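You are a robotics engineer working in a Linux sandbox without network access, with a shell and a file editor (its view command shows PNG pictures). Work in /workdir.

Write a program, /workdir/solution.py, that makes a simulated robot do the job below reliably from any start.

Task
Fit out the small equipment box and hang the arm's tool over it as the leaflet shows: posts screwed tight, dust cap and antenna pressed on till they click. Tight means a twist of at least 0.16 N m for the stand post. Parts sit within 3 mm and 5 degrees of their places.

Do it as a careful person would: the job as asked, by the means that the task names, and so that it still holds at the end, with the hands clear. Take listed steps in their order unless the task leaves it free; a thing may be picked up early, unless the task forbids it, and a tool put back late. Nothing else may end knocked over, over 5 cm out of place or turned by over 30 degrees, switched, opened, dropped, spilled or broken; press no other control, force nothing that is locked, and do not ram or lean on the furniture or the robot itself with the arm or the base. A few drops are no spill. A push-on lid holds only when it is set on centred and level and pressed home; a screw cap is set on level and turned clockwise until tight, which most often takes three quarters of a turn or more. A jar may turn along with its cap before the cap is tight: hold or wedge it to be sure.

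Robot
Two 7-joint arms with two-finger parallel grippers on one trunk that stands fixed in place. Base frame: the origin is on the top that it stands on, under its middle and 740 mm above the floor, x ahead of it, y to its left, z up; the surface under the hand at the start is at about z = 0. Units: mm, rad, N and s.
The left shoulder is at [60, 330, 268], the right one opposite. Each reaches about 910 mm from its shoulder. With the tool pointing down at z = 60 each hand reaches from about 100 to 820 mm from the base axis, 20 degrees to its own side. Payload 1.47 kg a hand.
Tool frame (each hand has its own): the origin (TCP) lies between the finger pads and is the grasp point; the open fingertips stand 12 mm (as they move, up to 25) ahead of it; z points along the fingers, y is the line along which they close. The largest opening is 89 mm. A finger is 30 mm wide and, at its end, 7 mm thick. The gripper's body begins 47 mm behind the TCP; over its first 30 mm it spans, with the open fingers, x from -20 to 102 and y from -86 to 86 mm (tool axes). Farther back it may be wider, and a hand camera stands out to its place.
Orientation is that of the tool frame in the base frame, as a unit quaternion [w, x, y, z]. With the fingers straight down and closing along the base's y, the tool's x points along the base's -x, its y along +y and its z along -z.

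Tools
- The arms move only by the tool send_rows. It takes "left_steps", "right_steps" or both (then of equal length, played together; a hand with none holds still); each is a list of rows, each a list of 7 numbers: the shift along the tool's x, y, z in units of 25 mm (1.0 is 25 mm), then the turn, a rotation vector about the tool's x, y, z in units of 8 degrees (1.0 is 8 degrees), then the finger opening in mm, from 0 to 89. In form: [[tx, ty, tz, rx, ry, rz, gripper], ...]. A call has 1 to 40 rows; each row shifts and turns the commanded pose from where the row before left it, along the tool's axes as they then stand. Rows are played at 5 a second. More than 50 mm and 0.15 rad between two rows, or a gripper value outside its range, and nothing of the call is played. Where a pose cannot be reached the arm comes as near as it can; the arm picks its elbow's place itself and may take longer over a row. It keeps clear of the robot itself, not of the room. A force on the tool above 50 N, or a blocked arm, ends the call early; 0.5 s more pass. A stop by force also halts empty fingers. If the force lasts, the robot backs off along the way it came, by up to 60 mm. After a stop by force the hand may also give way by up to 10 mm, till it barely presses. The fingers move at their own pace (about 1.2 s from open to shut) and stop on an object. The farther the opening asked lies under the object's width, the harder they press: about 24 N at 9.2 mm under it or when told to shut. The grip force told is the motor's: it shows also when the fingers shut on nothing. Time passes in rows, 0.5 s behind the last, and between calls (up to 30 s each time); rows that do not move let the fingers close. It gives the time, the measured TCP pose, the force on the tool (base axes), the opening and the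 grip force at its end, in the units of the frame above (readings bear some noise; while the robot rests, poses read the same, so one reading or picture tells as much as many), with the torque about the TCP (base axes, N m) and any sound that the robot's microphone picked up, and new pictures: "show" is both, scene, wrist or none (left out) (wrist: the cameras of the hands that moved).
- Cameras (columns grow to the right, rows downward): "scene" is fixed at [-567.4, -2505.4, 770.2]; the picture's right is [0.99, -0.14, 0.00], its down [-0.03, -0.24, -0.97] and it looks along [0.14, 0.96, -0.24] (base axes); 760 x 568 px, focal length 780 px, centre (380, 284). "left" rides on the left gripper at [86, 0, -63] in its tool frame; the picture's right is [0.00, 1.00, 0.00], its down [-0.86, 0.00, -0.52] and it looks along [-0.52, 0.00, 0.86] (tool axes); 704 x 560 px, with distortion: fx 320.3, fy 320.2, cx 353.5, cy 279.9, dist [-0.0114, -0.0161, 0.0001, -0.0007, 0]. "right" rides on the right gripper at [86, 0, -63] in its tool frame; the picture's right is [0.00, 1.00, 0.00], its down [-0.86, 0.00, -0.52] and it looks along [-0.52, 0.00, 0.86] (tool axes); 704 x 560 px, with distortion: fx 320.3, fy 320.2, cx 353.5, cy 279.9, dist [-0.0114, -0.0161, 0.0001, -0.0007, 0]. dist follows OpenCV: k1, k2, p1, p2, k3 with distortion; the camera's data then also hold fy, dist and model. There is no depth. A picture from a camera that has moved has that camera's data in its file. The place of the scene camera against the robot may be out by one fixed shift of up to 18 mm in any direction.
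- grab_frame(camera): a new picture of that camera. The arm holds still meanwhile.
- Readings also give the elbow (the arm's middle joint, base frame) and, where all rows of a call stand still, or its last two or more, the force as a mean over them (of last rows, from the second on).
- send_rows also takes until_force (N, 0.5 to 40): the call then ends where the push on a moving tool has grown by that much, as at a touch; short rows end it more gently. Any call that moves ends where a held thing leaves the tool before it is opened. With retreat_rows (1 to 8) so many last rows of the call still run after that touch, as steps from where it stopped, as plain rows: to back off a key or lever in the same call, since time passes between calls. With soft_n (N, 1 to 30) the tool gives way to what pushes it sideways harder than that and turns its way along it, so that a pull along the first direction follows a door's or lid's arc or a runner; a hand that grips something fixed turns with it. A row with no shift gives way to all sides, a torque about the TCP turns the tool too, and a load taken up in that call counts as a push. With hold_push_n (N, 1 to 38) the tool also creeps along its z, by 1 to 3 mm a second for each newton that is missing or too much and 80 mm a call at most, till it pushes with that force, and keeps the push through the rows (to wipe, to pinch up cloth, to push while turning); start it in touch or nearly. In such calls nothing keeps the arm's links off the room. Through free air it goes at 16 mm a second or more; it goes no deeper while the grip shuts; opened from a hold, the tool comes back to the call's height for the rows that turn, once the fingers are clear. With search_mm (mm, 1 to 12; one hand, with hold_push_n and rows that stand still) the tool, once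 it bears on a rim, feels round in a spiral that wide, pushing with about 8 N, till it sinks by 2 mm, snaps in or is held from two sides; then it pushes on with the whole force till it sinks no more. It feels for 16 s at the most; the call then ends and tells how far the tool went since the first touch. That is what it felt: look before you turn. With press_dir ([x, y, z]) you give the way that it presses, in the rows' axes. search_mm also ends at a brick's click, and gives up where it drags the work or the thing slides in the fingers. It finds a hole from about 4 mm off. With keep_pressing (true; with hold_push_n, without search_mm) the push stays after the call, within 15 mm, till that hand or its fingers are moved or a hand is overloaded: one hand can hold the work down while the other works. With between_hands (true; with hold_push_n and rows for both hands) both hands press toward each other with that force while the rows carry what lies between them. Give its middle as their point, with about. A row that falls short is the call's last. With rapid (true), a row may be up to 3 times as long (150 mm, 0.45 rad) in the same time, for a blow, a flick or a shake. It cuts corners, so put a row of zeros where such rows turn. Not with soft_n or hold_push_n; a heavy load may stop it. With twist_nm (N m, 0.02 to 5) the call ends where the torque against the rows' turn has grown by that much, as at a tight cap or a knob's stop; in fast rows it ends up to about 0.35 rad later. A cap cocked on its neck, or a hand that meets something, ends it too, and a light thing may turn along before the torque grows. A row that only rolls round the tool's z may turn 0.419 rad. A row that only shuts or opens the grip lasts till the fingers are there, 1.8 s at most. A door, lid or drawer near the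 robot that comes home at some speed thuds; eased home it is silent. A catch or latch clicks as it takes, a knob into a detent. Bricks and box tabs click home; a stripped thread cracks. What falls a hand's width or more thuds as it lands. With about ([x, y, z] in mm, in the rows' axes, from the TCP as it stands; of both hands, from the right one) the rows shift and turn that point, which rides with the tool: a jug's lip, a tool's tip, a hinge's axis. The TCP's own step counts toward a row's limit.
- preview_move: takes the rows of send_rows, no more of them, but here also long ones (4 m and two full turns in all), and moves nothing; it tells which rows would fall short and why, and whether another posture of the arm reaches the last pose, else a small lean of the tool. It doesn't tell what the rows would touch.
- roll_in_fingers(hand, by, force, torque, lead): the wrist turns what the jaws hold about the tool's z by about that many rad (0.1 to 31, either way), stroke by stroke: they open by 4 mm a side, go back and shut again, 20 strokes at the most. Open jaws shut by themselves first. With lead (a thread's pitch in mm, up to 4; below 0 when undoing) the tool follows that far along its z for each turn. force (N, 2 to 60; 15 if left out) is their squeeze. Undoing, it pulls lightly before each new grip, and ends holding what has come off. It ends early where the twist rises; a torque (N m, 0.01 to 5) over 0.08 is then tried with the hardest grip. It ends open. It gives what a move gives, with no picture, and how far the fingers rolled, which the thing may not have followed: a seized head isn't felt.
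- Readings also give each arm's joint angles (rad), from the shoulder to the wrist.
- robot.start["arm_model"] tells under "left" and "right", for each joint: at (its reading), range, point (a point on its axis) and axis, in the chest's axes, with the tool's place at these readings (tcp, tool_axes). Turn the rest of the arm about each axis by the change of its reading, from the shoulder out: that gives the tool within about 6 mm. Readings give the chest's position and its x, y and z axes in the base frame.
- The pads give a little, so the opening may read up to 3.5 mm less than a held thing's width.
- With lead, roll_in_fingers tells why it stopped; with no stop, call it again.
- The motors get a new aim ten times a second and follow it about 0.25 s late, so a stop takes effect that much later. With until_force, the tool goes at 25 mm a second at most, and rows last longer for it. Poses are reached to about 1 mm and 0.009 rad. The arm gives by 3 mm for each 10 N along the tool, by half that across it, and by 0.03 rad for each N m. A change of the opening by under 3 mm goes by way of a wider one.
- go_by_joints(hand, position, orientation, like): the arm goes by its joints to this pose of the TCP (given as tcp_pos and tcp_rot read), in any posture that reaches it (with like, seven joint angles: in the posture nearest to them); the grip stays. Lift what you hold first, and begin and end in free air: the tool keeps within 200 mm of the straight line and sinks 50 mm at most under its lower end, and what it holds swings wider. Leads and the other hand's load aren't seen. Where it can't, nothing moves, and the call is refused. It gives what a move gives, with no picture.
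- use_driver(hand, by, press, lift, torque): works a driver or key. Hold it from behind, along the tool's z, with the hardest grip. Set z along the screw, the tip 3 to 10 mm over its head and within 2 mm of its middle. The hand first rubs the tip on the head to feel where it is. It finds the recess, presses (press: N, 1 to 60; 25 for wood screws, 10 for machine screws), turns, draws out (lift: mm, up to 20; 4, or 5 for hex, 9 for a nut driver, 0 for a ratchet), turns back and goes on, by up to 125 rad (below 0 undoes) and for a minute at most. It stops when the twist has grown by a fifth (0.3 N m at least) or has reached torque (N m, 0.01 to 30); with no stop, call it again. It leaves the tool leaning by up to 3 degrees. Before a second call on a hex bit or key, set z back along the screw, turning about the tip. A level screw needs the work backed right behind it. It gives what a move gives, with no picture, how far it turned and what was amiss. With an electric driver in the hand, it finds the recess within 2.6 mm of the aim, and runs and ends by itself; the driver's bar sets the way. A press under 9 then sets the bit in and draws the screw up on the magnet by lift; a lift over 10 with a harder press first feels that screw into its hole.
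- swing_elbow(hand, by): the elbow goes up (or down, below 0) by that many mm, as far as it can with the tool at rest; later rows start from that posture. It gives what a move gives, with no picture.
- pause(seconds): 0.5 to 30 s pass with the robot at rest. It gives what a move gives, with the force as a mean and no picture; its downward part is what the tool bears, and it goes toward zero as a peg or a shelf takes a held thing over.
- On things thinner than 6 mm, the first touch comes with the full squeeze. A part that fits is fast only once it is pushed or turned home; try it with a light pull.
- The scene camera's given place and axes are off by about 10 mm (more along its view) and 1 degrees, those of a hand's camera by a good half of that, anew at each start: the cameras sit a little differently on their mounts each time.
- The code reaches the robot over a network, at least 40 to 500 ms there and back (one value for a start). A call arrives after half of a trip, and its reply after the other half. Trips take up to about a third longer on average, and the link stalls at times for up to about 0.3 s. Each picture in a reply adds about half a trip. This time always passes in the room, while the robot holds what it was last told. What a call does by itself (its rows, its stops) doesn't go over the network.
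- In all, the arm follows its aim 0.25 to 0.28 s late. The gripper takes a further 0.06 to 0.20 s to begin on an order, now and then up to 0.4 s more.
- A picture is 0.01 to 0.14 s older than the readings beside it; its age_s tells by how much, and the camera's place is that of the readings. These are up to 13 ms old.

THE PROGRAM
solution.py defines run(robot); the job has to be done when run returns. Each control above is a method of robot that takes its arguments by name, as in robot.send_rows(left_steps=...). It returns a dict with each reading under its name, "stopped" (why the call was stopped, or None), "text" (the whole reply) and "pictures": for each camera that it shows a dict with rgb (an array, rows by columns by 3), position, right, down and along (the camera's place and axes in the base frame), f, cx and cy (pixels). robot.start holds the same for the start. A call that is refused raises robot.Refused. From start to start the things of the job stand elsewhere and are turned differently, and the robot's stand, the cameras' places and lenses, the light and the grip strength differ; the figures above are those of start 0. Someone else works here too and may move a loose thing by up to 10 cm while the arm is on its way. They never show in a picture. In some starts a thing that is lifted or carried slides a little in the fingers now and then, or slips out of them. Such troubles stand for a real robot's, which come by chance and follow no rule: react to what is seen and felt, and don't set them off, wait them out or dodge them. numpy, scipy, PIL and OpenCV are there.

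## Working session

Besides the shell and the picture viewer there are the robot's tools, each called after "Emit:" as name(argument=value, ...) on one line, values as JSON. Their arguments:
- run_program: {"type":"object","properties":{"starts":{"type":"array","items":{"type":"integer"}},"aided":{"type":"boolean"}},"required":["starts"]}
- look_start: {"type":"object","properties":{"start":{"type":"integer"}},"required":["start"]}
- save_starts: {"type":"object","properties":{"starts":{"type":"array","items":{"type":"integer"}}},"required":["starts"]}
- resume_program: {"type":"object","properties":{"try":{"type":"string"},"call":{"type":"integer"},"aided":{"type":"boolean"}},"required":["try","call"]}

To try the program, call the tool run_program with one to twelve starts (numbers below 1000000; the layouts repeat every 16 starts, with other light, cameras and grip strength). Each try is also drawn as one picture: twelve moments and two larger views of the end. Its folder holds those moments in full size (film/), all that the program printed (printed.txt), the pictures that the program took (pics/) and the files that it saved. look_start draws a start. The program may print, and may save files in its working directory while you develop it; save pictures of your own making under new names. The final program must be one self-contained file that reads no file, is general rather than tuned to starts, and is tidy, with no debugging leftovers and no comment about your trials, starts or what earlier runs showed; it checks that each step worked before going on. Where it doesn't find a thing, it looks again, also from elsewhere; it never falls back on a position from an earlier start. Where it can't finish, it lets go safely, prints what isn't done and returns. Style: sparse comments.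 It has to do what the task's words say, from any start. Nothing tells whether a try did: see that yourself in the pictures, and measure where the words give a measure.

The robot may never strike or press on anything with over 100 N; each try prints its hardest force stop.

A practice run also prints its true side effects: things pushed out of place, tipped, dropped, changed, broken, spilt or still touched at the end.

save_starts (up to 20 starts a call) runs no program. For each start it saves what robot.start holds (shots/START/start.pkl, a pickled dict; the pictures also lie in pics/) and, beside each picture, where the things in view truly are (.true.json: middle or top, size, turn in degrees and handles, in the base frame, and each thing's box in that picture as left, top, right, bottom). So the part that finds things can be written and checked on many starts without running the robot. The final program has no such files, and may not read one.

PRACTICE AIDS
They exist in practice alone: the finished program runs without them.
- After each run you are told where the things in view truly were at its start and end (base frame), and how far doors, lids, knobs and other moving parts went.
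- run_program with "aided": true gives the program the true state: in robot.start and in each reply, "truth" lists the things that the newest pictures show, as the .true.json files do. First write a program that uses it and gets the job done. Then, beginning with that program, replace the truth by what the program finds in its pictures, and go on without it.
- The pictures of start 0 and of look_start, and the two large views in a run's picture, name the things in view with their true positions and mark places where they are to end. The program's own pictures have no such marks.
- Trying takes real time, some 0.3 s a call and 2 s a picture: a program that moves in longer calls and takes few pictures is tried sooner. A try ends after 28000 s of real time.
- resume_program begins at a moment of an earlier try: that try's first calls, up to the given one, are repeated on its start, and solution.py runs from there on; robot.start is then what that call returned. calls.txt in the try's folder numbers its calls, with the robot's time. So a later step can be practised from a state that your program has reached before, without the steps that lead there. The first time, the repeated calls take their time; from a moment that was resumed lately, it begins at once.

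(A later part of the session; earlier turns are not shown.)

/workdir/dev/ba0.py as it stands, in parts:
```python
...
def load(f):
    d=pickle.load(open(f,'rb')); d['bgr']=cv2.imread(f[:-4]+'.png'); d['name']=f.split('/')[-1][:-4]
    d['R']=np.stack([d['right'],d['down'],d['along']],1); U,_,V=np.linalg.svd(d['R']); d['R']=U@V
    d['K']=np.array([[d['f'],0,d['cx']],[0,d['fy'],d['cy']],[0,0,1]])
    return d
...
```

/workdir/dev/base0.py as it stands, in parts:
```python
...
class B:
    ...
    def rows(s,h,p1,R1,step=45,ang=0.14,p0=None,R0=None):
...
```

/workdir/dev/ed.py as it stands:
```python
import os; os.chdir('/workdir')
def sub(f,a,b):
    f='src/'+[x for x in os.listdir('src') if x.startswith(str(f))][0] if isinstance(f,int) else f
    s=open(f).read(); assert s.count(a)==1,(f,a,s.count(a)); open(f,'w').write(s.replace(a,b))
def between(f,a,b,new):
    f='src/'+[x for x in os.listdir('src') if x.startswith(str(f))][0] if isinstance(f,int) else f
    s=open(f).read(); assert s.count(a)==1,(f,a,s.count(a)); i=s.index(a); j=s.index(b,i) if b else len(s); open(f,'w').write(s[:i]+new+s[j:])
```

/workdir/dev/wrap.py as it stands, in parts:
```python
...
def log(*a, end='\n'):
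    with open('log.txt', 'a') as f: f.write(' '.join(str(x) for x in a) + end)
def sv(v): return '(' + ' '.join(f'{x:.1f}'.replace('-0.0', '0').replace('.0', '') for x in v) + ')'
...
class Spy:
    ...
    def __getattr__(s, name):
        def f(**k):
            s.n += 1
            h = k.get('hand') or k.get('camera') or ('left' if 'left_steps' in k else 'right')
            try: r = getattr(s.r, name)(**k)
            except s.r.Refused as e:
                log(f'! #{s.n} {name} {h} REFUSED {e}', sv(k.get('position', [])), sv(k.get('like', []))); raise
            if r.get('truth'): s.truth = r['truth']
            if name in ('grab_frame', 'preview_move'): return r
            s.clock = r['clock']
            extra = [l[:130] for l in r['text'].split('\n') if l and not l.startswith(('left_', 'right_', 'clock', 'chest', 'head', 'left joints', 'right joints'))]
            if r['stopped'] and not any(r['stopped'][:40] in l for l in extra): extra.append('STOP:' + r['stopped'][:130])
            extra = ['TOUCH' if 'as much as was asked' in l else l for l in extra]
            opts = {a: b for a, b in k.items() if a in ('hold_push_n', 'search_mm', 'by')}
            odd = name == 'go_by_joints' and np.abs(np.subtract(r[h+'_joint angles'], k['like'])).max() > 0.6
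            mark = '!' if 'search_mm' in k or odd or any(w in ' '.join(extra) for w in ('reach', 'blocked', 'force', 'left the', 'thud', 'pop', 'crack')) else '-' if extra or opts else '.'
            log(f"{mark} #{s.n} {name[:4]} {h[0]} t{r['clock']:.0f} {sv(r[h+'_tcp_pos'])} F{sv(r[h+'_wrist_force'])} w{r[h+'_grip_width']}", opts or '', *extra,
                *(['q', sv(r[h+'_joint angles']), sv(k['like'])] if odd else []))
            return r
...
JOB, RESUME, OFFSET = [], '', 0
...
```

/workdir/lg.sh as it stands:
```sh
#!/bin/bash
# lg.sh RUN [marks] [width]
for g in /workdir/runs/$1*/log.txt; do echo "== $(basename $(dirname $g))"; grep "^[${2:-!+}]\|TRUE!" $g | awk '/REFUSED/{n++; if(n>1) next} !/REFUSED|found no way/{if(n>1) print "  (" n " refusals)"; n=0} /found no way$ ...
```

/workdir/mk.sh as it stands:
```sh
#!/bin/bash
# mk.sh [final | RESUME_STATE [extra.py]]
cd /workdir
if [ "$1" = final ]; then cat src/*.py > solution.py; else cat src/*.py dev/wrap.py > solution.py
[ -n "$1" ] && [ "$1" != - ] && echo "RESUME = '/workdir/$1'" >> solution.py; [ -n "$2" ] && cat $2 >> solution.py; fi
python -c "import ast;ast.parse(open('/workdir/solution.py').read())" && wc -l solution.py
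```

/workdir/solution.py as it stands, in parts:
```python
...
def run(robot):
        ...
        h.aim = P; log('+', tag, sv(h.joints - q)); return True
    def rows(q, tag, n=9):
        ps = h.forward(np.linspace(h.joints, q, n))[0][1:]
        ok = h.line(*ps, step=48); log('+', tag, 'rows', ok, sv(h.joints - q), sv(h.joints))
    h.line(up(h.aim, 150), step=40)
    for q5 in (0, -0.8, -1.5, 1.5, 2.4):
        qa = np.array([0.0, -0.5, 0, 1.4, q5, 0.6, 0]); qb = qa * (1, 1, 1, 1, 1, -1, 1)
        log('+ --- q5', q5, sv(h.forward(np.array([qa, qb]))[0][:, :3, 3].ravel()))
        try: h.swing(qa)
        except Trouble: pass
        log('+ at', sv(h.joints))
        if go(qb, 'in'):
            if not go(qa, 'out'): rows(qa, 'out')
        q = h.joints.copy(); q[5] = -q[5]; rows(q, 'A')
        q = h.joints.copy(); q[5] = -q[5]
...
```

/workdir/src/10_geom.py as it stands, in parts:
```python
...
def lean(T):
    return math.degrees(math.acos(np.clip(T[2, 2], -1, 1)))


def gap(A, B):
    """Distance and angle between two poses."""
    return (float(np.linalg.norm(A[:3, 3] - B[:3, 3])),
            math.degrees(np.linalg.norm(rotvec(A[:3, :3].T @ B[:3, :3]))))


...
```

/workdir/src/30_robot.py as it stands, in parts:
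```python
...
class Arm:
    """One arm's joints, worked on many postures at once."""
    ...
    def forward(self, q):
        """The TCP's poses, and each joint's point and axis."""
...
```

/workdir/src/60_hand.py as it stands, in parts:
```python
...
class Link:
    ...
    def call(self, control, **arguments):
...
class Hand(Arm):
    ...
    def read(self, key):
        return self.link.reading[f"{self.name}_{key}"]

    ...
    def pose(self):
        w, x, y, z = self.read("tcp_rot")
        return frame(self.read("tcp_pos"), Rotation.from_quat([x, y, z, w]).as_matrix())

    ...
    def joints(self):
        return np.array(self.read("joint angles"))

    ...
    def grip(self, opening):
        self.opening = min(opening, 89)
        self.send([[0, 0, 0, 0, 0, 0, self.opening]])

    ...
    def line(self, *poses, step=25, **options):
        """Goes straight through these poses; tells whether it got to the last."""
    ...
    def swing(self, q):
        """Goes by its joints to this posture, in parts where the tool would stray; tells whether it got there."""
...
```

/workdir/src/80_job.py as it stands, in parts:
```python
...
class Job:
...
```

```bash
cd /workdir && grep -E "#(30[0-9]|31[0-9]|32[0-2]) " runs/018_start4/log.txt | cut -c1-130; python - <<'E'
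exec(open('/workdir/dev/ed.py').read())
sub('dev/wrap.py',"                log(f'! #{s.n} {name} {h} REFUSED {e}', sv(k.get('position', [])), sv(k.get('like', []))); raise","                s.n -= 1; log(f'! #{s.n} {name} {h} REFUSED {str(e)[:20]}', sv(k.get('position', [])), sv(k.get('like', [])), 'from', sv(JOB[0].link.reading[h + '_joint angles'])); raise")
E
python - <<'E'
import pickle,numpy as np
s=pickle.load(open('/workdir/runs/018_start4/start.pk','rb')); print(np.round(s['arm_model']['left']['range'],2).tolist())
E
cat > dev/x_flip.py <<'E'
def run(robot):
    robot.start['arm_model'] = pickle.load(open('/workdir/runs/018_start4/start.pk', 'rb'))['arm_model']
    J = Job(robot); h = J.hands[0]; h.opening = 0
    def go(q, tag, like=True):
        q = np.array(q, float); path = h.forward(np.linspace(h.joints, q, 15))[0]; pl = path[:, :3, 3]
        info = f"stray {np.linalg.norm(pl - np.linspace(pl[0], pl[-1], 15), axis=1).max():.0f} sink {pl[[0,-1],2].min() - pl[:,2].min():.0f} to {sv(q)}"
        P = path[-1]; x, y, z, w = Rotation.from_matrix(P[:3, :3]).as_quat().tolist()
        try: J.link.call('go_by_joints', hand=h.name, position=P[:3, 3].tolist(), orientation=[w, x, y, z], **(dict(like=q.tolist()) if like else {}))
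        except robot.Refused as e: log('+', tag, 'REF', info, e); return False
        h.aim = P; log('+', tag, 'ok', info, 'got', sv(h.joints)); return True
    q0 = h.joints.copy(); log('+ at', sv(q0), sv(h.pose[:3, 3]), sv(J.hands[1].joints))
    goal = np.array((0.6, -0.2, 0.1, 2.2, -1.4, 0.5, -0.5))
    for f in (1, 0.8, 0.6, 0.4, 0.2):
        if go(q0 + f * (goal - q0), f'f{f}'): go(q0, 'back')
    for q6 in (0.6, 0.3, 0.0, -0.2):
        q = q0.copy(); q[5] = q6
        if go(q, 'pure'): go(q0, 'back')
    if go(goal, 'nolike', False): go(q0, 'back')
    for k in (0, 1, 3, 4, 6):
        q = q0.copy(); q[k] = goal[k]
        if go(q, f'j{k+1}'): go(q0, 'back')
E
./mk.sh - dev/x_flip.py
```

```text
+ carry pin (87 94.6 8) y-136 l90 left tilt 90 w16 cost 5.0+8.3+0.9  flip #300 cpu 97
. #301 send l t755 (390 520.2 400.4) F(-0.2 -0.2 0.2) w26.1 
. #302 go_b r t757 (399.3 -35.5 243.8) F(0.2 0.1 -0.1) w24.6 
. #303 go_b r t760 (389 -520.3 400.1) F(0.7 -1.3 -1.2) w24.6 
. #304 go_b l t761 (535.1 480.5 408.1) F(0.1 -0.1 0.7) w26.1 
. #305 go_b l t763 (588.4 166.6 387.9) F(-0.7 -0.3 -0.1) w26.1 
. #306 go_b l t765 (227.9 -48.9 189) F(-0.1 -0.3 0.9) w26.1 
. #307 go_b l t767 (83.3 117.3 108.5) F(0.8 0.1 0.2) w26.1 
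. #309 send l t770 (77.4 113.1 62.8) F(0.5 1 0) w26.1 
. #311 send l t773 (77.5 112.6 42.4) F(0.1 -0.2 0.1) w26.1 
. #312 send l t774 (74.1 110.2 29) F(0.4 -0.9 0.4) w26.1 
. #313 send l t776 (74.1 110.2 29) F(0.6 0.4 0.8) w15.4 
. #314 send l t779 (74.5 109.2 89.1) F(-0.2 0.2 0.3) w15.4 
. #315 go_b l t781 (73.8 109.2 169.7) F(-0.1 -0.5 -0.2) w15.4 
. #316 go_b l t783 (152.6 -91.8 243.5) F(-0.2 -0.3 -0.1) w15.4 
! #317 go_by_joints left REFUSED it found no way there; nothing moved (506.2 -10.2 391.7) (0.6 -0.2 0.1 2.2 -1.4 0.5 -0.5)
. #318 go_b l t785 (152 -92 363.7) F(-0.4 0.2 -0.3) w15.4 
. #319 go_b l t786 (152.6 -92 443.6) F(-0.4 -0.2 0.2) w15.4 
! #320 go_by_joints left REFUSED it found no way there; nothing moved (515.5 -126.2 473.5) (0.6 0 0.1 1.9 -1.3 0.3 -0.3)
. #321 go_b l t788 (152.5 -92.3 484.4) F(0.7 -0.6 -0.2) w15.4 
. #322 go_b l t790 (330.4 -200.7 628.8) F(0.2 0.5 0.1) w15.4 
[[-3.05, 3.05], [-2.02, 2.06], [-3.05, 3.05], [-0.05, 3.16], [-3.05, 3.05], [-1.66, 3.11], [-3.05, 3.05]]
1945 solution.py
```

Emit:
resume_program(try="018_start4", call=320, aided=true)

```text
start 4: the program ran to its end; ended at 821 s after 25 calls; force stops 0; side effects: ts pin1 is still touched; picture: runs/020_start4/film.png
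truly, at the start (base frame, mm): small round nest middle [210.0, 74.0, 27.0], turned 19.0 degrees; small oblong nest middle [168.0, -191.0, 27.0], turned 93.0 degrees; red lock pin middle [220.0, -121.0, 8.0], turned -107.0 degrees; tool bridge middle [399.0, 345.0, 6.0], turned 1.0 degrees; gripper tool middle [89.0, 465.0, 65.0], turned 6.0 degrees; yellow dust cap middle [169.0, 167.0, 10.0], turned 120.0 degrees; stub antenna middle [377.0, -214.0, 77.0], turned -113.0 degrees; stand post middle [438.0, -196.0, 88.0], turned -113.0 degrees; stand post middle [408.0, -270.0, 88.0], turned -113.0 degrees; small equipment box middle [360.0, 110.0, 50.0], turned -90.0 degrees; transit cradle middle [340.0, 470.0, 53.0], turned -90.0 degrees; peg block middle [377.0, -214.0, 19.0], turned -113.0 degrees; tool stand leaflet middle [629.0, 92.0, 133.0], turned -91.0 degrees
truly, at the end (base frame, mm): small round nest middle [310.0, 208.0, 97.0], turned 80.0 degrees; small oblong nest middle [310.0, 22.0, 97.0], turned -90.0 degrees; red lock pin middle [397.0, 64.0, 195.0], turned -174.0 degrees; tool bridge middle [396.0, 109.0, 181.0], turned -90.0 degrees; gripper tool middle [396.0, 109.0, 158.0], turned -89.0 degrees; yellow dust cap middle [302.0, 118.0, 98.0], turned 138.0 degrees; stub antenna middle [430.0, -23.0, 127.0], turned -105.0 degrees; stand post middle [396.0, 25.0, 132.0], turned -104.0 degrees; stand post middle [396.0, 195.0, 132.0], turned -86.0 degrees
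```

```bash
cd /workdir && ./lg.sh 020 '!+' 200
```

```text
== 020_start4
+ at (0.7 -0.1 0.2 1.5 -2.1 -0.3 0.3) (331.3 -201.7 628.5) (-0.5 -0.3 0 1.9 0 1.6 -1.6)
+ f1 REF stray 60 sink 0 to (0.6 -0.2 0.1 2.2 -1.4 0.5 -0.5) it found no way there; nothing moved
+ f0.8 REF stray 38 sink 0 to (0.6 -0.2 0.1 2.1 -1.5 0.3 -0.3) it found no way there; nothing moved
+ f0.6 REF stray 21 sink 0 to (0.6 -0.1 0.1 1.9 -1.7 0.2 -0.2) it found no way there; nothing moved
+ f0.4 ok stray 9 sink 0 to (0.7 -0.1 0.1 1.8 -1.8 0 0) got (0.6 -0.1 0.2 1.8 -1.8 0 0)
+ back ok stray 9 sink 0 to (0.7 -0.1 0.2 1.5 -2.1 -0.3 0.3) got (0.7 -0.1 0.2 1.5 -2.1 -0.3 0.3)
+ f0.2 ok stray 2 sink 0 to (0.7 -0.1 0.2 1.7 -2 -0.1 0.1) got (0.6 -0.1 0.3 1.7 -2 -0.2 0.1)
+ back ok stray 2 sink 0 to (0.7 -0.1 0.2 1.5 -2.1 -0.3 0.3) got (0.7 -0.1 0.2 1.5 -2.1 -0.3 0.3)
+ pure REF stray 26 sink 0 to (0.7 -0.1 0.2 1.5 -2.1 0.6 0.3) it found no way there; nothing moved
+ pure ok stray 12 sink 0 to (0.7 -0.1 0.2 1.5 -2.1 0.3 0.3) got (0.6 -0.1 0.2 1.5 -2.1 0.3 0.3)
+ back ok stray 12 sink 0 to (0.7 -0.1 0.2 1.5 -2.1 -0.3 0.3) got (0.7 -0.1 0.2 1.5 -2.1 -0.3 0.3)
+ pure ok stray 3 sink 0 to (0.7 -0.1 0.2 1.5 -2.1 0 0.3) got (0.7 -0.1 0.2 1.5 -2.1 0 0.3)
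+ back ok stray 3 sink 0 to (0.7 -0.1 0.2 1.5 -2.1 -0.3 0.3) got (0.7 -0.1 0.1 1.5 -2.1 -0.3 0.3)
+ pure ok stray 0 sink 0 to (0.7 -0.1 0.2 1.5 -2.1 -0.2 0.3) got (0.7 -0.1 0.2 1.5 -2.1 -0.2 0.2)
+ back ok stray 0 sink 0 to (0.7 -0.1 0.2 1.5 -2.1 -0.3 0.3) got (0.7 -0.1 0.2 1.5 -2.1 -0.3 0.3)
+ nolike REF stray 60 sink 0 to (0.6 -0.2 0.1 2.2 -1.4 0.5 -0.5) it found no way there; nothing moved
+ j1 ok stray 1 sink 0 to (0.6 -0.1 0.2 1.5 -2.1 -0.3 0.3) got (0.6 -0.1 0.1 1.5 -2.1 -0.3 0.2)
+ back ok stray 1 sink 0 to (0.7 -0.1 0.2 1.5 -2.1 -0.3 0.3) got (0.7 -0.1 0.2 1.5 -2.1 -0.3 0.3)
+ j2 ok stray 1 sink 0 to (0.7 -0.2 0.2 1.5 -2.1 -0.3 0.3) got (0.6 -0.2 0.2 1.5 -2.1 -0.3 0.2)
+ back ok stray 2 sink 0 to (0.7 -0.1 0.2 1.5 -2.1 -0.3 0.3) got (0.6 -0.1 0.2 1.5 -2 -0.3 0.2)
+ j4 ok stray 31 sink 0 to (0.7 -0.1 0.2 2.2 -2.1 -0.3 0.3) got (0.6 -0.1 0.3 2.2 -2 -0.3 0.2)
+ back ok stray 30 sink 0 to (0.7 -0.1 0.2 1.5 -2.1 -0.3 0.3) got (0.7 -0.1 0.2 1.5 -2.1 -0.3 0.3)
+ j5 ok stray 8 sink 0 to (0.7 -0.1 0.2 1.5 -1.4 -0.3 0.3) got (0.7 -0.1 0.1 1.5 -1.4 -0.3 0.3)
+ back ok stray 8 sink 0 to (0.7 -0.1 0.2 1.5 -2.1 -0.3 0.3) got (0.7 -0.1 0.2 1.6 -2 -0.3 0.2)
+ j7 ok stray 0 sink 0 to (0.7 -0.1 0.2 1.5 -2.1 -0.3 -0.5) got (0.8 -0.1 0.1 1.5 -2.2 -0.3 -0.4)
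+ back ok stray 0 sink 0 to (0.7 -0.1 0.2 1.5 -2.1 -0.3 0.3) got (0.6 -0.1 0.3 1.6 -2 -0.3 0.2)
```

```bash
cd /workdir && python - <<'E'
exec(open('/workdir/dev/off.py').read())
s=pickle.load(open('/workdir/runs/018_start4/start.pk','rb')); a=Arm(s,'left')
q0=np.array((0.68,-0.1,0.2,1.52,-2.1,-0.3,0.3)); goal=np.array((0.6,-0.2,0.1,2.2,-1.4,0.5,-0.5))
T=[(f'f{f}',q0+f*(goal-q0),f>0.5) for f in (1,.8,.6,.4,.2)]
for q6 in (0.6,.3,0): q=q0.copy(); q[5]=q6; T.append((f'pure{q6}',q,q6>.5))
for k in (3,4,6): q=q0.copy(); q[k]=goal[k]; T.append((f'j{k+1}',q,False))
for n,q,ref in T:
    P=a.forward(np.linspace(q0,q,10))[0]; g=P[:,2,:3]
    print(n,'REF' if ref else 'ok','tip %.0f'%np.degrees(np.arccos(np.clip(g@g[0],-1,1))).max(),'rot %.0f'%gap(P[0],P[-1])[1],'dist %.0f'%gap(P[0],P[-1])[0],'lean %.0f %.0f'%(lean(P[0]),lean(P[-1])),P[-1,:3,3])
E
```

```text
f1 REF tip 31 rot 61 dist 390 lean 91 116 [522.92   5.13 380.86]
f0.8 REF tip 19 rot 46 dist 299 lean 91 107 [505.84 -63.32 453.66]
f0.6 REF tip 10 rot 33 dist 211 lean 91 100 [ 470.84 -118.79  519.5 ]
f0.4 ok tip 4 rot 20 dist 131 lean 91 94 [ 424.24 -159.38  574.8 ]
f0.2 ok tip 1 rot 9 dist 60 lean 91 91 [ 372.77 -184.8   617.83]
pure0.6 REF tip 27 rot 52 dist 225 lean 91 66 [478.92 -87.74 768.34]
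pure0.3 ok tip 18 rot 34 dist 153 lean 91 73 [ 439.75 -142.54  730.66]
pure0 ok tip 9 rot 17 dist 77 lean 91 81 [ 386.06 -179.75  689.56]
j4 ok tip 39 rot 39 dist 371 lean 91 128 [ 284.96 -139.21  284.29]
j5 ok tip 40 rot 40 dist 100 lean 91 79 [ 298.21 -197.38  745.46]
j7 ok tip 46 rot 46 dist 0 lean 91 91 [ 322.64 -196.05  648.69]
```

```bash
cd /workdir && python - <<'E'
s=open('dev/x_flip.py').read()
s=s[:s.index("    for f in (1,")]+'''    def rows(q, tag, n=9):
        ps = h.forward(np.linspace(h.joints, q, n))[0][1:]
        ok = h.line(*ps, step=48); log('+', tag, 'rows', ok, sv(h.joints - q), sv(h.joints))
    def tests(tag):
        if go(goal, tag): go(q0, 'back')
    tests('base')
    r = J.hands[1]; q = r.joints.copy(); q[0] -= 0.8; r.swing(q); tests('right away')
    h.opening = 15; rows(goal, 'r'); tests('from goal'); 
    if not go(q0, 'to q0'): rows(q0, 'r0')
    tests('again')
    h.grip(40); h.grip(40); tests('open')
    h.grip(0); tests('shut')
'''
open('dev/x_flip.py','w').write(s)
E
sed -i 's/h.opening = 15; rows/rows/' dev/x_flip.py; ./mk.sh - dev/x_flip.py
```

```text
1948 solution.py
```

Emit:
resume_program(try="018_start4", call=320, aided=true)

```text
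start 4: the program ran to its end; ended at 809 s after 16 calls; force stops 0; side effects: none; picture: runs/021_start4/film.png
truly, at the start (base frame, mm): small round nest middle [210.0, 74.0, 27.0], turned 19.0 degrees; small oblong nest middle [168.0, -191.0, 27.0], turned 93.0 degrees; red lock pin middle [220.0, -121.0, 8.0], turned -107.0 degrees; tool bridge middle [399.0, 345.0, 6.0], turned 1.0 degrees; gripper tool middle [89.0, 465.0, 65.0], turned 6.0 degrees; yellow dust cap middle [169.0, 167.0, 10.0], turned 120.0 degrees; stub antenna middle [377.0, -214.0, 77.0], turned -113.0 degrees; stand post middle [438.0, -196.0, 88.0], turned -113.0 degrees; stand post middle [408.0, -270.0, 88.0], turned -113.0 degrees; small equipment box middle [360.0, 110.0, 50.0], turned -90.0 degrees; transit cradle middle [340.0, 470.0, 53.0], turned -90.0 degrees; peg block middle [377.0, -214.0, 19.0], turned -113.0 degrees; tool stand leaflet middle [629.0, 92.0, 133.0], turned -91.0 degrees
truly, at the end (base frame, mm): small oblong nest middle [310.0, 22.0, 97.0], turned -90.0 degrees; red lock pin middle [83.0, 513.0, 8.0], turned -84.0 degrees; tool bridge middle [396.0, 109.0, 181.0], turned -90.0 degrees; gripper tool middle [396.0, 109.0, 158.0], turned -89.0 degrees; stub antenna middle [430.0, -23.0, 127.0], turned -105.0 degrees; stand post middle [396.0, 25.0, 132.0], turned -104.0 degrees
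```

```bash
cd /workdir && ./lg.sh 021 '!+' 200
```

```text
== 021_start4
+ at (0.7 -0.1 0.2 1.5 -2.1 -0.3 0.3) (331.3 -201.7 628.5) (-0.5 -0.3 0 1.9 0 1.6 -1.6)
+ base REF stray 60 sink 0 to (0.6 -0.2 0.1 2.2 -1.4 0.5 -0.5) it found no way there; nothing moved
+ right away REF stray 60 sink 0 to (0.6 -0.2 0.1 2.2 -1.4 0.5 -0.5) it found no way there; nothing moved
+ r rows True (-0.2 0 0.2 0 0.1 0 0) (0.4 -0.2 0.3 2.2 -1.3 0.5 -0.5)
+ from goal ok stray 1 sink 0 to (0.6 -0.2 0.1 2.2 -1.4 0.5 -0.5) got (0.6 -0.2 0.1 2.2 -1.4 0.5 -0.5)
+ back REF stray 61 sink 0 to (0.7 -0.1 0.2 1.5 -2.1 -0.3 0.3) it found no way there; nothing moved
+ to q0 REF stray 61 sink 0 to (0.7 -0.1 0.2 1.5 -2.1 -0.3 0.3) it found no way there; nothing moved
+ r0 rows True (-0.1 0 0 0 0.1 0 -0.1) (0.7 -0.1 0.2 1.6 -2 -0.3 0.2)
+ again REF stray 57 sink 0 to (0.6 -0.2 0.1 2.2 -1.4 0.5 -0.5) it found no way there; nothing moved
+ open ok stray 58 sink 0 to (0.6 -0.2 0.1 2.2 -1.4 0.5 -0.5) got (0.6 -0.2 0.1 2.2 -1.4 0.5 -0.5)
+ back ok stray 60 sink 0 to (0.7 -0.1 0.2 1.5 -2.1 -0.3 0.3) got (0.6 -0.1 0.2 1.6 -2 -0.3 0.2)
+ shut ok stray 58 sink 0 to (0.6 -0.2 0.1 2.2 -1.4 0.5 -0.5) got (0.6 -0.2 0.1 2.2 -1.4 0.5 -0.5)
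+ back ok stray 60 sink 0 to (0.7 -0.1 0.2 1.5 -2.1 -0.3 0.3) got (0.6 -0.1 0.2 1.6 -2 -0.3 0.2)
```

```bash
cd /workdir && ls && wc -l src/* && cat mk.sh lg.sh && cat src/10_geom.py src/20_models.py src/30_robot.py
```

```text
dev
lg.sh
mk.sh
pics
runs
shots
solution.py
src
start0
  210 src/10_geom.py
   89 src/20_models.py
  124 src/30_robot.py
  276 src/40_vision.py
  113 src/45_find.py
  311 src/50_plan.py
  173 src/60_hand.py
  207 src/70_scout.py
  296 src/80_job.py
 1799 total
#!/bin/bash
# mk.sh [final | RESUME_STATE [extra.py]]
cd /workdir
if [ "$1" = final ]; then cat src/*.py > solution.py; else cat src/*.py dev/wrap.py > solution.py
[ -n "$1" ] && [ "$1" != - ] && echo "RESUME = '/workdir/$1'" >> solution.py; [ -n "$2" ] && cat $2 >> solution.py; fi
python -c "import ast;ast.parse(open('/workdir/solution.py').read())" && wc -l solution.py
#!/bin/bash
# lg.sh RUN [marks] [width]
for g in /workdir/runs/$1*/log.txt; do echo "== $(basename $(dirname $g))"; grep "^[${2:-!+}]\|TRUE!" $g | awk '/REFUSED/{n++; if(n>1) next} !/REFUSED|found no way/{if(n>1) print "  (" n " refusals)"; n=0} /found no way$/{next} {print}' | cut -c1-${3:-160} | head -${4:-60}; done
"""Fits out the equipment box and hangs the gripper tool over it. Units: mm, N, degrees."""
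import copy
import itertools
import math
import re
from collections import namedtuple
from functools import cached_property, lru_cache
from operator import itemgetter

import cv2
import numpy as np
from scipy.optimize import least_squares
from scipy.spatial.transform import Rotation

HANDS = ("left", "right")
X, Y, Z = np.eye(3)
first = itemgetter(0)


# ---------------------------------------------------------------- frames

def frame(position=(0, 0, 0), rotation=None):
    T = np.eye(4)
    T[:3, 3] = position
    if rotation is not None:
        T[:3, :3] = rotation
    return T


def shift(x=0.0, y=0.0, z=0.0):
    return frame((x, y, z))


def up(pose, height):
    return shift(z=height) @ pose


def turn(axis, degrees):
    return frame(rotation=Rotation.from_rotvec(np.multiply(axis, math.radians(degrees))).as_matrix())


def inverse(T):
    return frame(-T[:3, :3].T @ T[:3, 3], T[:3, :3].T)


def apply(T, points):
    """Points moved by a pose, or by each of several poses."""
    offset = T[:3, 3] if T.ndim == 2 else T[:, None, :3, 3]
    return np.asarray(points, float) @ T[..., :3, :3].swapaxes(-1, -2) + offset


def unit(v):
    return v / np.maximum(np.linalg.norm(v, axis=-1, keepdims=True), 1e-9)


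def rotvec(R):
    return Rotation.from_matrix(R).as_rotvec()


def heading(v):
    return math.degrees(math.atan2(v[1], v[0]))


def lean(T):
    return math.degrees(math.acos(np.clip(T[2, 2], -1, 1)))


def gap(A, B):
    """Distance and angle between two poses."""
    return (float(np.linalg.norm(A[:3, 3] - B[:3, 3])),
            math.degrees(np.linalg.norm(rotvec(A[:3, :3].T @ B[:3, :3]))))


def nudged(T, twist, pivot):
    """T shifted by twist[:3] and turned by twist[3:] (degrees) about a point."""
    R = Rotation.from_rotvec(np.radians(twist[3:])).as_matrix()
    return frame(pivot + twist[:3] + R @ (T[:3, 3] - pivot), R @ T[:3, :3])


# ---------------------------------------------------------------- shapes

def block(hx, hy, z0, z1, x=0.0, y=0.0, r=0.0, edges="tbs"):
    """An upright prism; edges names what a camera can trust of it: top rim, bottom rim, sides."""
    return (x, y, z0, z1, hx, hy, r), edges


def rod(r, z0, z1, x=0.0, y=0.0, edges="tbs"):
    return block(r, r, z0, z1, x, y, r, edges)


def ring(r, z, x=0.0, y=0.0):
    return rod(r, z, z, x, y, "t")


def outline(row, step):
    """Points and tangents round a prism's cross-section."""
    x, y, _, _, hx, hy, r = row
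    points, tangents = [], []
    for k, (sx, sy) in enumerate(((1, 1), (-1, 1), (-1, -1), (1, -1))):
        corner = np.array([x + sx * (hx - r), y + sy * (hy - r)])
        n = max(4, round(r * 1.57 / step)) if r else 0
        for a in (k + (np.arange(n) + 0.5) / max(n, 1)) * math.pi / 2:
            points.append(corner + r * np.array([math.cos(a), math.sin(a)]))
            tangents.append([-math.sin(a), math.cos(a)])
        out = np.array([-math.sin(k * math.pi / 2), math.cos(k * math.pi / 2)])
        along = np.array([-out[1], out[0]])
        length = 2 * ((hy if k % 2 else hx) - r)
        n = round(length / step)
        for s in (np.arange(n) + 0.5) / max(n, 1) * length:
            points.append(corner + r * out + s * along)
            tangents.append(along)
    return np.array(points), np.array(tangents)


class Shape:
    """A union of upright prisms, used both to match pictures and to keep clear of things."""

    def __init__(self, *solids, step=2.5):
        self.solids, self.step = solids, step
        rows = np.array([row for row, _ in solids], float)
        self.rows = rows[rows[:, 3] > rows[:, 2]]
        x, y, z0, z1, hx, hy, _ = self.rows.T
        low = np.array([(x - hx).min(), (y - hy).min(), z0.min()])
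        high = np.array([(x + hx).max(), (y + hy).max(), z1.max()])
        self.middle, self.half = (low + high) / 2, (high - low) / 2
        self.radius = np.linalg.norm(self.half)
        points, tangents = [np.zeros((0, 3))], [np.zeros((0, 3))]
        for row, edges in solids:
            for z in [z for z, key in ((row[2], "b"), (row[3], "t")) if key in edges]:
                p, t = outline(row, step)
                points.append(np.c_[p, np.full(len(p), z)])
                tangents.append(np.c_[t, np.zeros(len(t))])
        self.rim, self.rim_tangents = np.vstack(points), np.vstack(tangents)

    def skin(self, step):
        """Points spread over the prisms' faces."""
        points = []
        for x, y, z0, z1, hx, hy, r in self.rows:
            half = np.array([hx, hy, (z1 - z0) / 2])
            axes = [np.linspace(-1, 1, 1 + math.ceil(2 * h / step)) for h in half]
            grid = np.stack(np.meshgrid(*axes), -1).reshape(-1, 3)
            p = grid[np.abs(grid).max(1) == 1] * half
            core = np.clip(p[:, :2], r - half[:2], half[:2] - r)
            out = p[:, :2] - core
            p[:, :2] = core + unit(out) * np.minimum(r, np.linalg.norm(out, axis=1, keepdims=True))
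            points.append(p + (x, y, (z0 + z1) / 2))
        return np.vstack(points)

    def distance(self, points):
        x, y, z0, z1, hx, hy, r = self.rows.T
        dx = np.abs(points[..., 0, None] - x) - hx + r
        dy = np.abs(points[..., 1, None] - y) - hy + r
        side = np.hypot(np.maximum(dx, 0), np.maximum(dy, 0)) + np.minimum(np.maximum(dx, dy), 0) - r
        dz = np.abs(points[..., 2, None] - (z0 + z1) / 2) - (z1 - z0) / 2
        outside = np.hypot(np.maximum(side, 0), np.maximum(dz, 0))
        return (outside + np.minimum(np.maximum(side, dz), 0)).min(-1)

    def hides(self, points, eye, grow):
        """Which points the shape, grown by so much, hides from the eye."""
        ray = eye - points
        ray = np.where(np.abs(ray) < 1e-6, 1e-6, ray)
        hidden = np.zeros(len(points), bool)
        for x, y, z0, z1, hx, hy, r in self.rows:
            o = points - (x, y, (z0 + z1) / 2)
            trim = 0 if r == hx else 0.3 * r
            half = np.maximum(np.array([hx - trim, hy - trim, (z1 - z0) / 2]) + grow, 0)
            a, b = (-half - o) / ray, (half - o) / ray
            enter, leave = np.minimum(a, b).max(1), np.maximum(a, b).min(1)
            if r == hx:
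                aa = (ray[:, :2] ** 2).sum(1)
                mid = -(o[:, :2] * ray[:, :2]).sum(1) / aa
                span = mid ** 2 - ((o[:, :2] ** 2).sum(1) - (r + grow) ** 2) / aa
                span = np.where(span > 0, np.sqrt(np.abs(span)), -1)
                enter, leave = np.maximum(enter, mid - span), np.minimum(leave, mid + span)
            hidden |= np.maximum(enter, 0) < np.minimum(leave, 1)
        return hidden

    def edges(self, eye):
        """Edge points seen from the eye, with their tangents."""
        points, tangents = [self.rim], [self.rim_tangents]
        for (x, y, z0, z1, hx, hy, r), edges in self.solids:
            if "s" not in edges:
                continue
            n = max(1, round((z1 - z0) / self.step))
            zs = z0 + (np.arange(n) + 0.5) / n * (z1 - z0)
            for sx, sy in itertools.product((1, -1), repeat=2):
                corner = np.array([x + sx * (hx - r), y + sy * (hy - r)])
                to_eye = eye[:2] - corner
                spread = math.acos(min(1.0, r / max(np.linalg.norm(to_eye), 1e-6)))
                angles = math.atan2(to_eye[1], to_eye[0]) + np.array([spread, -spread] if r else [0])
                for out in np.c_[np.cos(angles), np.sin(angles)]:
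                    if not r or (spread and out[0] * sx >= 0 and out[1] * sy >= 0):
                        points.append(np.c_[np.tile(corner + r * out, (n, 1)), zs])
                        tangents.append(np.tile(Z, (n, 1)))
        points, tangents = np.vstack(points), np.vstack(tangents)
        seen = ~self.hides(points, eye, -0.25)
        return points[seen], tangents[seen]


def clearance(points, solids, most):
    """Each point's distance from the nearest of the placed shapes, up to most."""
    flat = points.reshape(-1, 3)
    room, low, high = np.full(len(flat), float(most)), flat.min(0), flat.max(0)
    for shape, T in solids:
        middle = apply(T, shape.middle)
        if np.linalg.norm(middle - np.clip(middle, low, high)) < shape.radius + most:
            local = apply(inverse(T), flat)
            near = (np.abs(local - shape.middle) < shape.half + most).all(1)
            room[near] = np.minimum(room[near], shape.distance(local[near]))
    return room.reshape(points.shape[:-1])


# ---------------------------------------------------------------- the things

LID = 70.0
POST_STUDS = ((-85, 36), (85, 36))
NEST_STUDS = ((-98, -50), (66, -50), (110, -50))
CONNECTOR, JACK = (-8, -58), (133, 70)
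PEGS = ((-40, 50), (40, 50), (0, 0))

BOX = Shape(block(151, 91, 0, LID, r=15, edges="t"),
            *(rod(5, LID, 82.5, *p) for p in POST_STUDS),
            *(rod(5, LID, 80, *p) for p in NEST_STUDS),
            rod(14, LID, 76, *CONNECTOR, edges=""), rod(12.1, 76, 87.5, *CONNECTOR, edges="t"),
            rod(8.3, 87.5, 91, *CONNECTOR, edges=""), rod(3.8, 91, 100, *CONNECTOR, edges="t"),
            rod(9, LID, 76, *JACK, edges="t"), rod(4, 76, 86, *JACK, edges="s"), step=3)
PEG_BLOCK = Shape(block(60, 70, 0, 26), ring(4, 26, -30, -50), ring(4, 26, 30, -50),
                  *(rod(4, 26, 37, *p, edges="") for p in PEGS), step=4)
CRADLE = Shape(block(64.6, 40.2, 0, 2.5, edges="t"),
               *(block(3.8, 28, 2.5, 100, x, edges="ts") for x in (-35, 35)),
               *(block(3.8, 2.5, 100, 106, x, y, edges="") for x in (-35, 35) for y in (-25.5, 25.5)), step=5)
LEAFLET = Shape(block(210, 1, 0, 304, y=1), block(207, 70, 3, 130, y=72, edges=""), step=10)
POST = Shape(rod(13, 0, 75.6, edges="bs"), rod(13.5, 75.6, 105.6),
             rod(5.4, 105.6, 119, edges="s"), rod(4, 119, 123, edges=""))
ROUND_NEST = Shape(rod(25, 0, 34.4), ring(25, 15.2),
                   rod(6.9, 34.4, 41.8, edges="ts"), rod(4, 41.8, 54, edges="s"))
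OBLONG_NEST = Shape(block(38.3, 22.3, 0, 35.7), block(38.3, 22.3, 14.4, 14.4, edges="t"),
                    *(rod(6.9, 35.7, 41.8, x, edges="ts") for x in (-22, 22)),
                    *(rod(4, 41.8, 54, x, edges="s") for x in (-22, 22)))
ANTENNA = Shape(rod(7.7, 0, 38, edges="bs"), rod(4.5, 38, 99, edges="s"), rod(3.3, 99, 101.5, edges="t"))
CAP = Shape(rod(12.4, 0, 18.5, edges="bs"), rod(11.1, 18.5, 20, edges="t"), ring(12.4, 12.7), step=2)
BRIDGE = Shape(*(block(37, 28, 0, 12, x, edges="") for x in (-66, 66)),
               *(block(32, 4.5, 0, 12, y=y, edges="") for y in (-23.5, 23.5)),
               block(103, 28, 0, 0, edges="t"), block(103, 28, 12, 12, edges="t"), block(29, 19, 12, 12, edges="t"),
               *(ring(5.7, 12, x) for x in (-85, 85)), *(ring(4, 12, x) for x in (-45, 45)), step=3)
TOOL = Shape(block(20, 8, 0, 46, edges=""), block(24, 16.8, 46, 60, edges=""),
             block(27.7, 16.8, 60, 94.4, edges="s"),
             block(56.1, 22, 94.4, 102), rod(21.6, 102, 128, edges="s"), rod(20.4, 128, 130.4, edges="t"),
             ring(15.8, 130.4), ring(7.1, 130.4), *(ring(3.6, 102, x) for x in (-45, 45)))
PIN = Shape(rod(7.8, 0, 18.7, edges="bs"), rod(6.6, 18.7, 20, edges="t"),
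            rod(2.8, -19, 0, edges="s"), rod(2, -21, -19, edges=""), step=1.5)

UNSEEN, WOOD, LIGHT, GREY, DARK, RED, ORANGE, SALMON, YELLOW, BLUE = range(10)


def lying(height, tilt=90, axis=X):
    return shift(z=height) @ turn(axis, tilt)


class Kind:
    """A sort of thing. It looks the same every so many degrees (0: round), and lies in other ways after a fall."""

    def __init__(self, name, shape, paints, symmetry, rest=np.eye(4), falls=()):
        self.name, self.shape, self.paints, self.symmetry = name, shape, paints, symmetry
        self.rest, self.falls = rest, falls


METAL = (LIGHT, GREY, DARK)
KINDS = {kind.name: kind for kind in (
    Kind("box", BOX, METAL, 360),
    Kind("leaflet", LEAFLET, (LIGHT, GREY), 360, turn(X, -29)),
    Kind("peg block", PEG_BLOCK, (GREY, DARK), 360),
    Kind("cradle", CRADLE, (YELLOW,), 180),
    Kind("post", POST, (LIGHT, GREY), 0, falls=[lying(13.2)]),
    Kind("antenna", ANTENNA, (DARK,), 0, falls=[lying(8.3, 92)]),
    Kind("bridge", BRIDGE, (BLUE,), 180),
    Kind("tool", TOOL, METAL, 180, falls=[lying(13, 66, Y), lying(14, 85)]),
    Kind("round nest", ROUND_NEST, (ORANGE,), 0, falls=[lying(25), lying(42.7, 138)]),
    Kind("oblong nest", OBLONG_NEST, (SALMON,), 180, falls=[lying(22.3), lying(38.3, 90, Y), lying(41, 134)]),
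    Kind("cap", CAP, (YELLOW,), 0, falls=[lying(12.4)]),
    Kind("pin", PIN, (RED,), 0, lying(8)))}


class Seat:
    """A thing's place: its kind, what it goes on, its pose there, and how far above that it first meets it."""

    def __init__(self, name, base, pose, entry):
        self.name, self.base, self.pose, self.entry, self.rise = name, base, pose, entry, entry + 45


SEATS = [*(Seat("post", "box", shift(*stud, LID), 13) for stud in POST_STUDS),
         Seat("round nest", "box", shift(-98, -50, LID), 10),
         Seat("oblong nest", "box", shift(88, -50, LID), 10),
         Seat("antenna", "box", shift(*JACK, 76), 10),
         Seat("cap", "box", shift(*CONNECTOR, 88), 12),
         Seat("bridge", "box", shift(0, 36, 175.8), 18),
         Seat("tool", "bridge", shift(z=12 - 94.3), 95),
         *(Seat("pin", "tool", shift(x, 0, 101.8), 21) for x in (-45, 45))]
PITCH, THREAD, TIGHT = 1.5, 5, 0.3


# ---------------------------------------------------------------- the robot's build

DOWN = turn(Y, 180)
MOUNT = frame((86.15, 0.1, -63.65), turn(Y, -31.16)[:3, :3] @ turn(Z, 90)[:3, :3])
CAMERA_BODY = Shape(block(20, 22, -100, -52, x=92), block(32, 14, -150, -85, x=62))
POLE = [(Shape(rod(48, 0, 75), block(82, 27, 60, 92, x=-10)), np.eye(4)),
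        (Shape(rod(20, 0, 900)), shift(z=90) @ turn(Y, -16))]


def fingertip(opening):
    """How far the fingertips stand ahead of the TCP; they swing on 55 mm links."""
    return math.sqrt(55 ** 2 - (opening / 2 - 9) ** 2) - 30


@lru_cache(None)
def gripper(opening):
    tip, inner = fingertip(opening), opening / 2
    solids = [block(25, 52, -80, -47, x=5, r=12), block(38, 52, -150, -80, r=25)]
    for half, y0, y1, z0, z1 in ((15, inner, inner + 7, tip - 10, tip),
                                 (15, inner, inner + 13, tip - 42, tip - 10),
                                 (15, inner + 2, inner + 25, tip - 55, tip - 38),
                                 (13, 20, 52 + 0.76 * inner, -95, tip - 52)):
        solids += [block(half, (y1 - y0) / 2, z0, z1, y=side * (y0 + y1) / 2) for side in (1, -1)]
    return Shape(*solids)


@lru_cache(None)
def hand_skin(opening, step):
    """Points on a hand: this far apart at the fingers, wider on its body."""
    shape = gripper(opening)
    fingers, body = shape.skin(step), shape.skin(2.5 * step)
    return np.vstack([fingers[fingers[:, 2] > -20], body[body[:, 2] <= -20], CAMERA_BODY.skin(2.5 * step)])


class Arm:
    """One arm's joints, worked on many postures at once."""

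    GIRTHS = np.array([52] * 5 + [52] * 2 + [46] * 5 + [44] * 4)
    UPPER = 5
    # third, fifth and sixth joint of the postures from which a pose is sought
    SEEDS = np.array([(0, 0, 1.4), (0, 1.6, 1.4), (0, -1.6, 1.4), (0, 0, -0.8),
                      (0.6, -0.6, 1.4), (-0.6, 0.6, 1.4), (0.3, 2.7, -1.2), (-0.3, -2.7, -1.2)])

    def __init__(self, start, name):
        model = start["arm_model"][name]
        chest = frame(start["chest position"], np.transpose(start["chest axes"]))
        self.name, self.at = name, np.array(model["at"])
        self.low, self.high = np.transpose(model["range"])
        self.points, self.axes = apply(chest, model["point"]), unit(model["axis"] @ chest[:3, :3].T)
        self.tcp = chest @ frame(model["tcp"], np.transpose(model["tool_axes"]))
        self.foot = Shape(rod(63, 0, 12), rod(48, 0, 300)), shift(*self.points[0, :2])

    def forward(self, q):
        """The TCP's poses, and each joint's point and axis."""
        turns = Rotation.from_rotvec(((q - self.at)[..., None] * self.axes).reshape(-1, 3))
        turns = turns.as_matrix().reshape(-1, 7, 3, 3)
        moved, points, axes = np.tile(np.eye(4), (len(q), 1, 1)), [], []
        for i in range(7):
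            points.append(moved[:, :3, :3] @ self.points[i] + moved[:, :3, 3])
            axes.append(moved[:, :3, :3] @ self.axes[i])
            moved[:, :3, :3] = moved[:, :3, :3] @ turns[:, i]
            moved[:, :3, 3] = points[i] - moved[:, :3, :3] @ self.points[i]
        return moved @ self.tcp, np.stack(points, 1), np.stack(axes, 1)

    def solve(self, targets, q):
        """Postures near q that reach the targets with the third joint held, and their strain."""
        q = np.array(np.broadcast_to(q, (len(targets), 7)), float)
        misses = np.ones(len(q))
        for _ in range(25):
            busy = misses > 1e-4
            if not busy.any():
                break
            poses, points, axes = self.forward(q[busy])
            twist = targets[busy, :3, :3] @ poses[:, :3, :3].swapaxes(1, 2)
            sine = (twist - twist.swapaxes(1, 2))[:, (2, 0, 1), (1, 2, 0)] / 2
            angle = np.arctan2(np.linalg.norm(sine, axis=1), (np.trace(twist, axis1=1, axis2=2) - 1) / 2)
            error = np.c_[(targets[busy, :3, 3] - poses[:, :3, 3]) / 300, unit(sine) * angle[:, None]]
            misses[busy] = np.abs(error).max(1)
            slopes = np.concatenate([np.cross(axes, poses[:, None, :3, 3] - points) / 300, axes], 2)
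            slopes[:, 2] = 0
            step = slopes @ np.linalg.solve(slopes.swapaxes(1, 2) @ slopes + 1e-3 * np.eye(6), error[..., None])
            q[busy] += step[..., 0] / np.maximum(1, np.abs(step).max(1) / 0.5)
        q[:, ::2] = (q[:, ::2] + math.pi) % (2 * math.pi) - math.pi
        slack = np.minimum(q - self.low, self.high - q)
        strain = (0.3 * np.abs(q[:, 4]) + 0.1 * np.abs(q[:, 6]) + np.abs(q[:, 2]) + (q[:, 3] - 2.1) ** 2
                  + 5 * np.maximum(0.5 - slack, 0).sum(1) + 5 * np.maximum(0.4 - np.abs(q[:, 5]), 0)
                  + 3 * (q[:, 5] < 0))
        reached = (misses < 2e-3) & (slack.min(1) > 0.1) & (q[:, 3] > 0.6)
        return q, np.where(reached, strain, np.inf)

    def postures(self, targets):
        """Several postures for each target, with their strain."""
        targets = np.repeat(targets, len(self.SEEDS), 0)
        wrist = targets[:, :3, 3] - 247 * targets[:, :3, 2] - self.points[0]
        q = np.tile([0, 0.2, 0, 2, 0, 0, 0], (len(targets), 1))
        q[:, [2, 4, 5]] = np.resize(self.SEEDS, (len(q), 3))
        q[:, 0] = np.arctan2(wrist[:, 1], wrist[:, 0]) * self.axes[0, 2] - q[:, 2]
        poses, _, axes = self.forward(q)
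        x, wanted = poses[:, :3, 0], targets[:, :3, 0]
        q[:, 6] = np.arctan2((np.cross(x, wanted) * axes[:, 6]).sum(1), (x * wanted).sum(1))
        q, strain = self.solve(targets, q)
        return q.reshape(-1, len(self.SEEDS), 7), strain.reshape(-1, len(self.SEEDS))

    def balls(self, q):
        """Middles of the balls that make up the links, from the shoulder out."""
        _, points, axes = self.forward(q)
        shoulder, top, elbow, wrist, flange = (points[:, i] for i in (1, 2, 3, 4, 6))
        crook = wrist - axes[:, 4] * ((wrist - elbow) * axes[:, 4]).sum(1, keepdims=True)
        knuckle = flange - axes[:, 6] * ((flange - wrist) * axes[:, 6]).sum(1, keepdims=True)
        return np.stack([*(shoulder + s * axes[:, 1] for s in (-50, 50)),
                         *(shoulder + s * (top - shoulder) for s in (0.3, 0.55, 0.8)),
                         *(elbow + s * axes[:, 3] for s in (-40, 40)),
                         *(crook + s * (wrist - crook) for s in (0.1, 0.28, 0.46, 0.64, 0.82)),
                         *(wrist + s * axes[:, 5] for s in (-35, 35)), knuckle, (knuckle + flange) / 2], 1)

    @lru_cache(8)
    def body(self, joints):
        """The arm and its open hand as placed shapes."""
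        q = np.array([joints])
        balls, pose = self.balls(q)[0], self.forward(q)[0][0]
        links = Shape(*(rod(r, z - 0.8 * r, z + 0.8 * r, x, y, "") for (x, y, z), r in zip(balls, self.GIRTHS)))
        return [self.foot, (links, np.eye(4)), (gripper(89), pose), (CAMERA_BODY, pose)]
```

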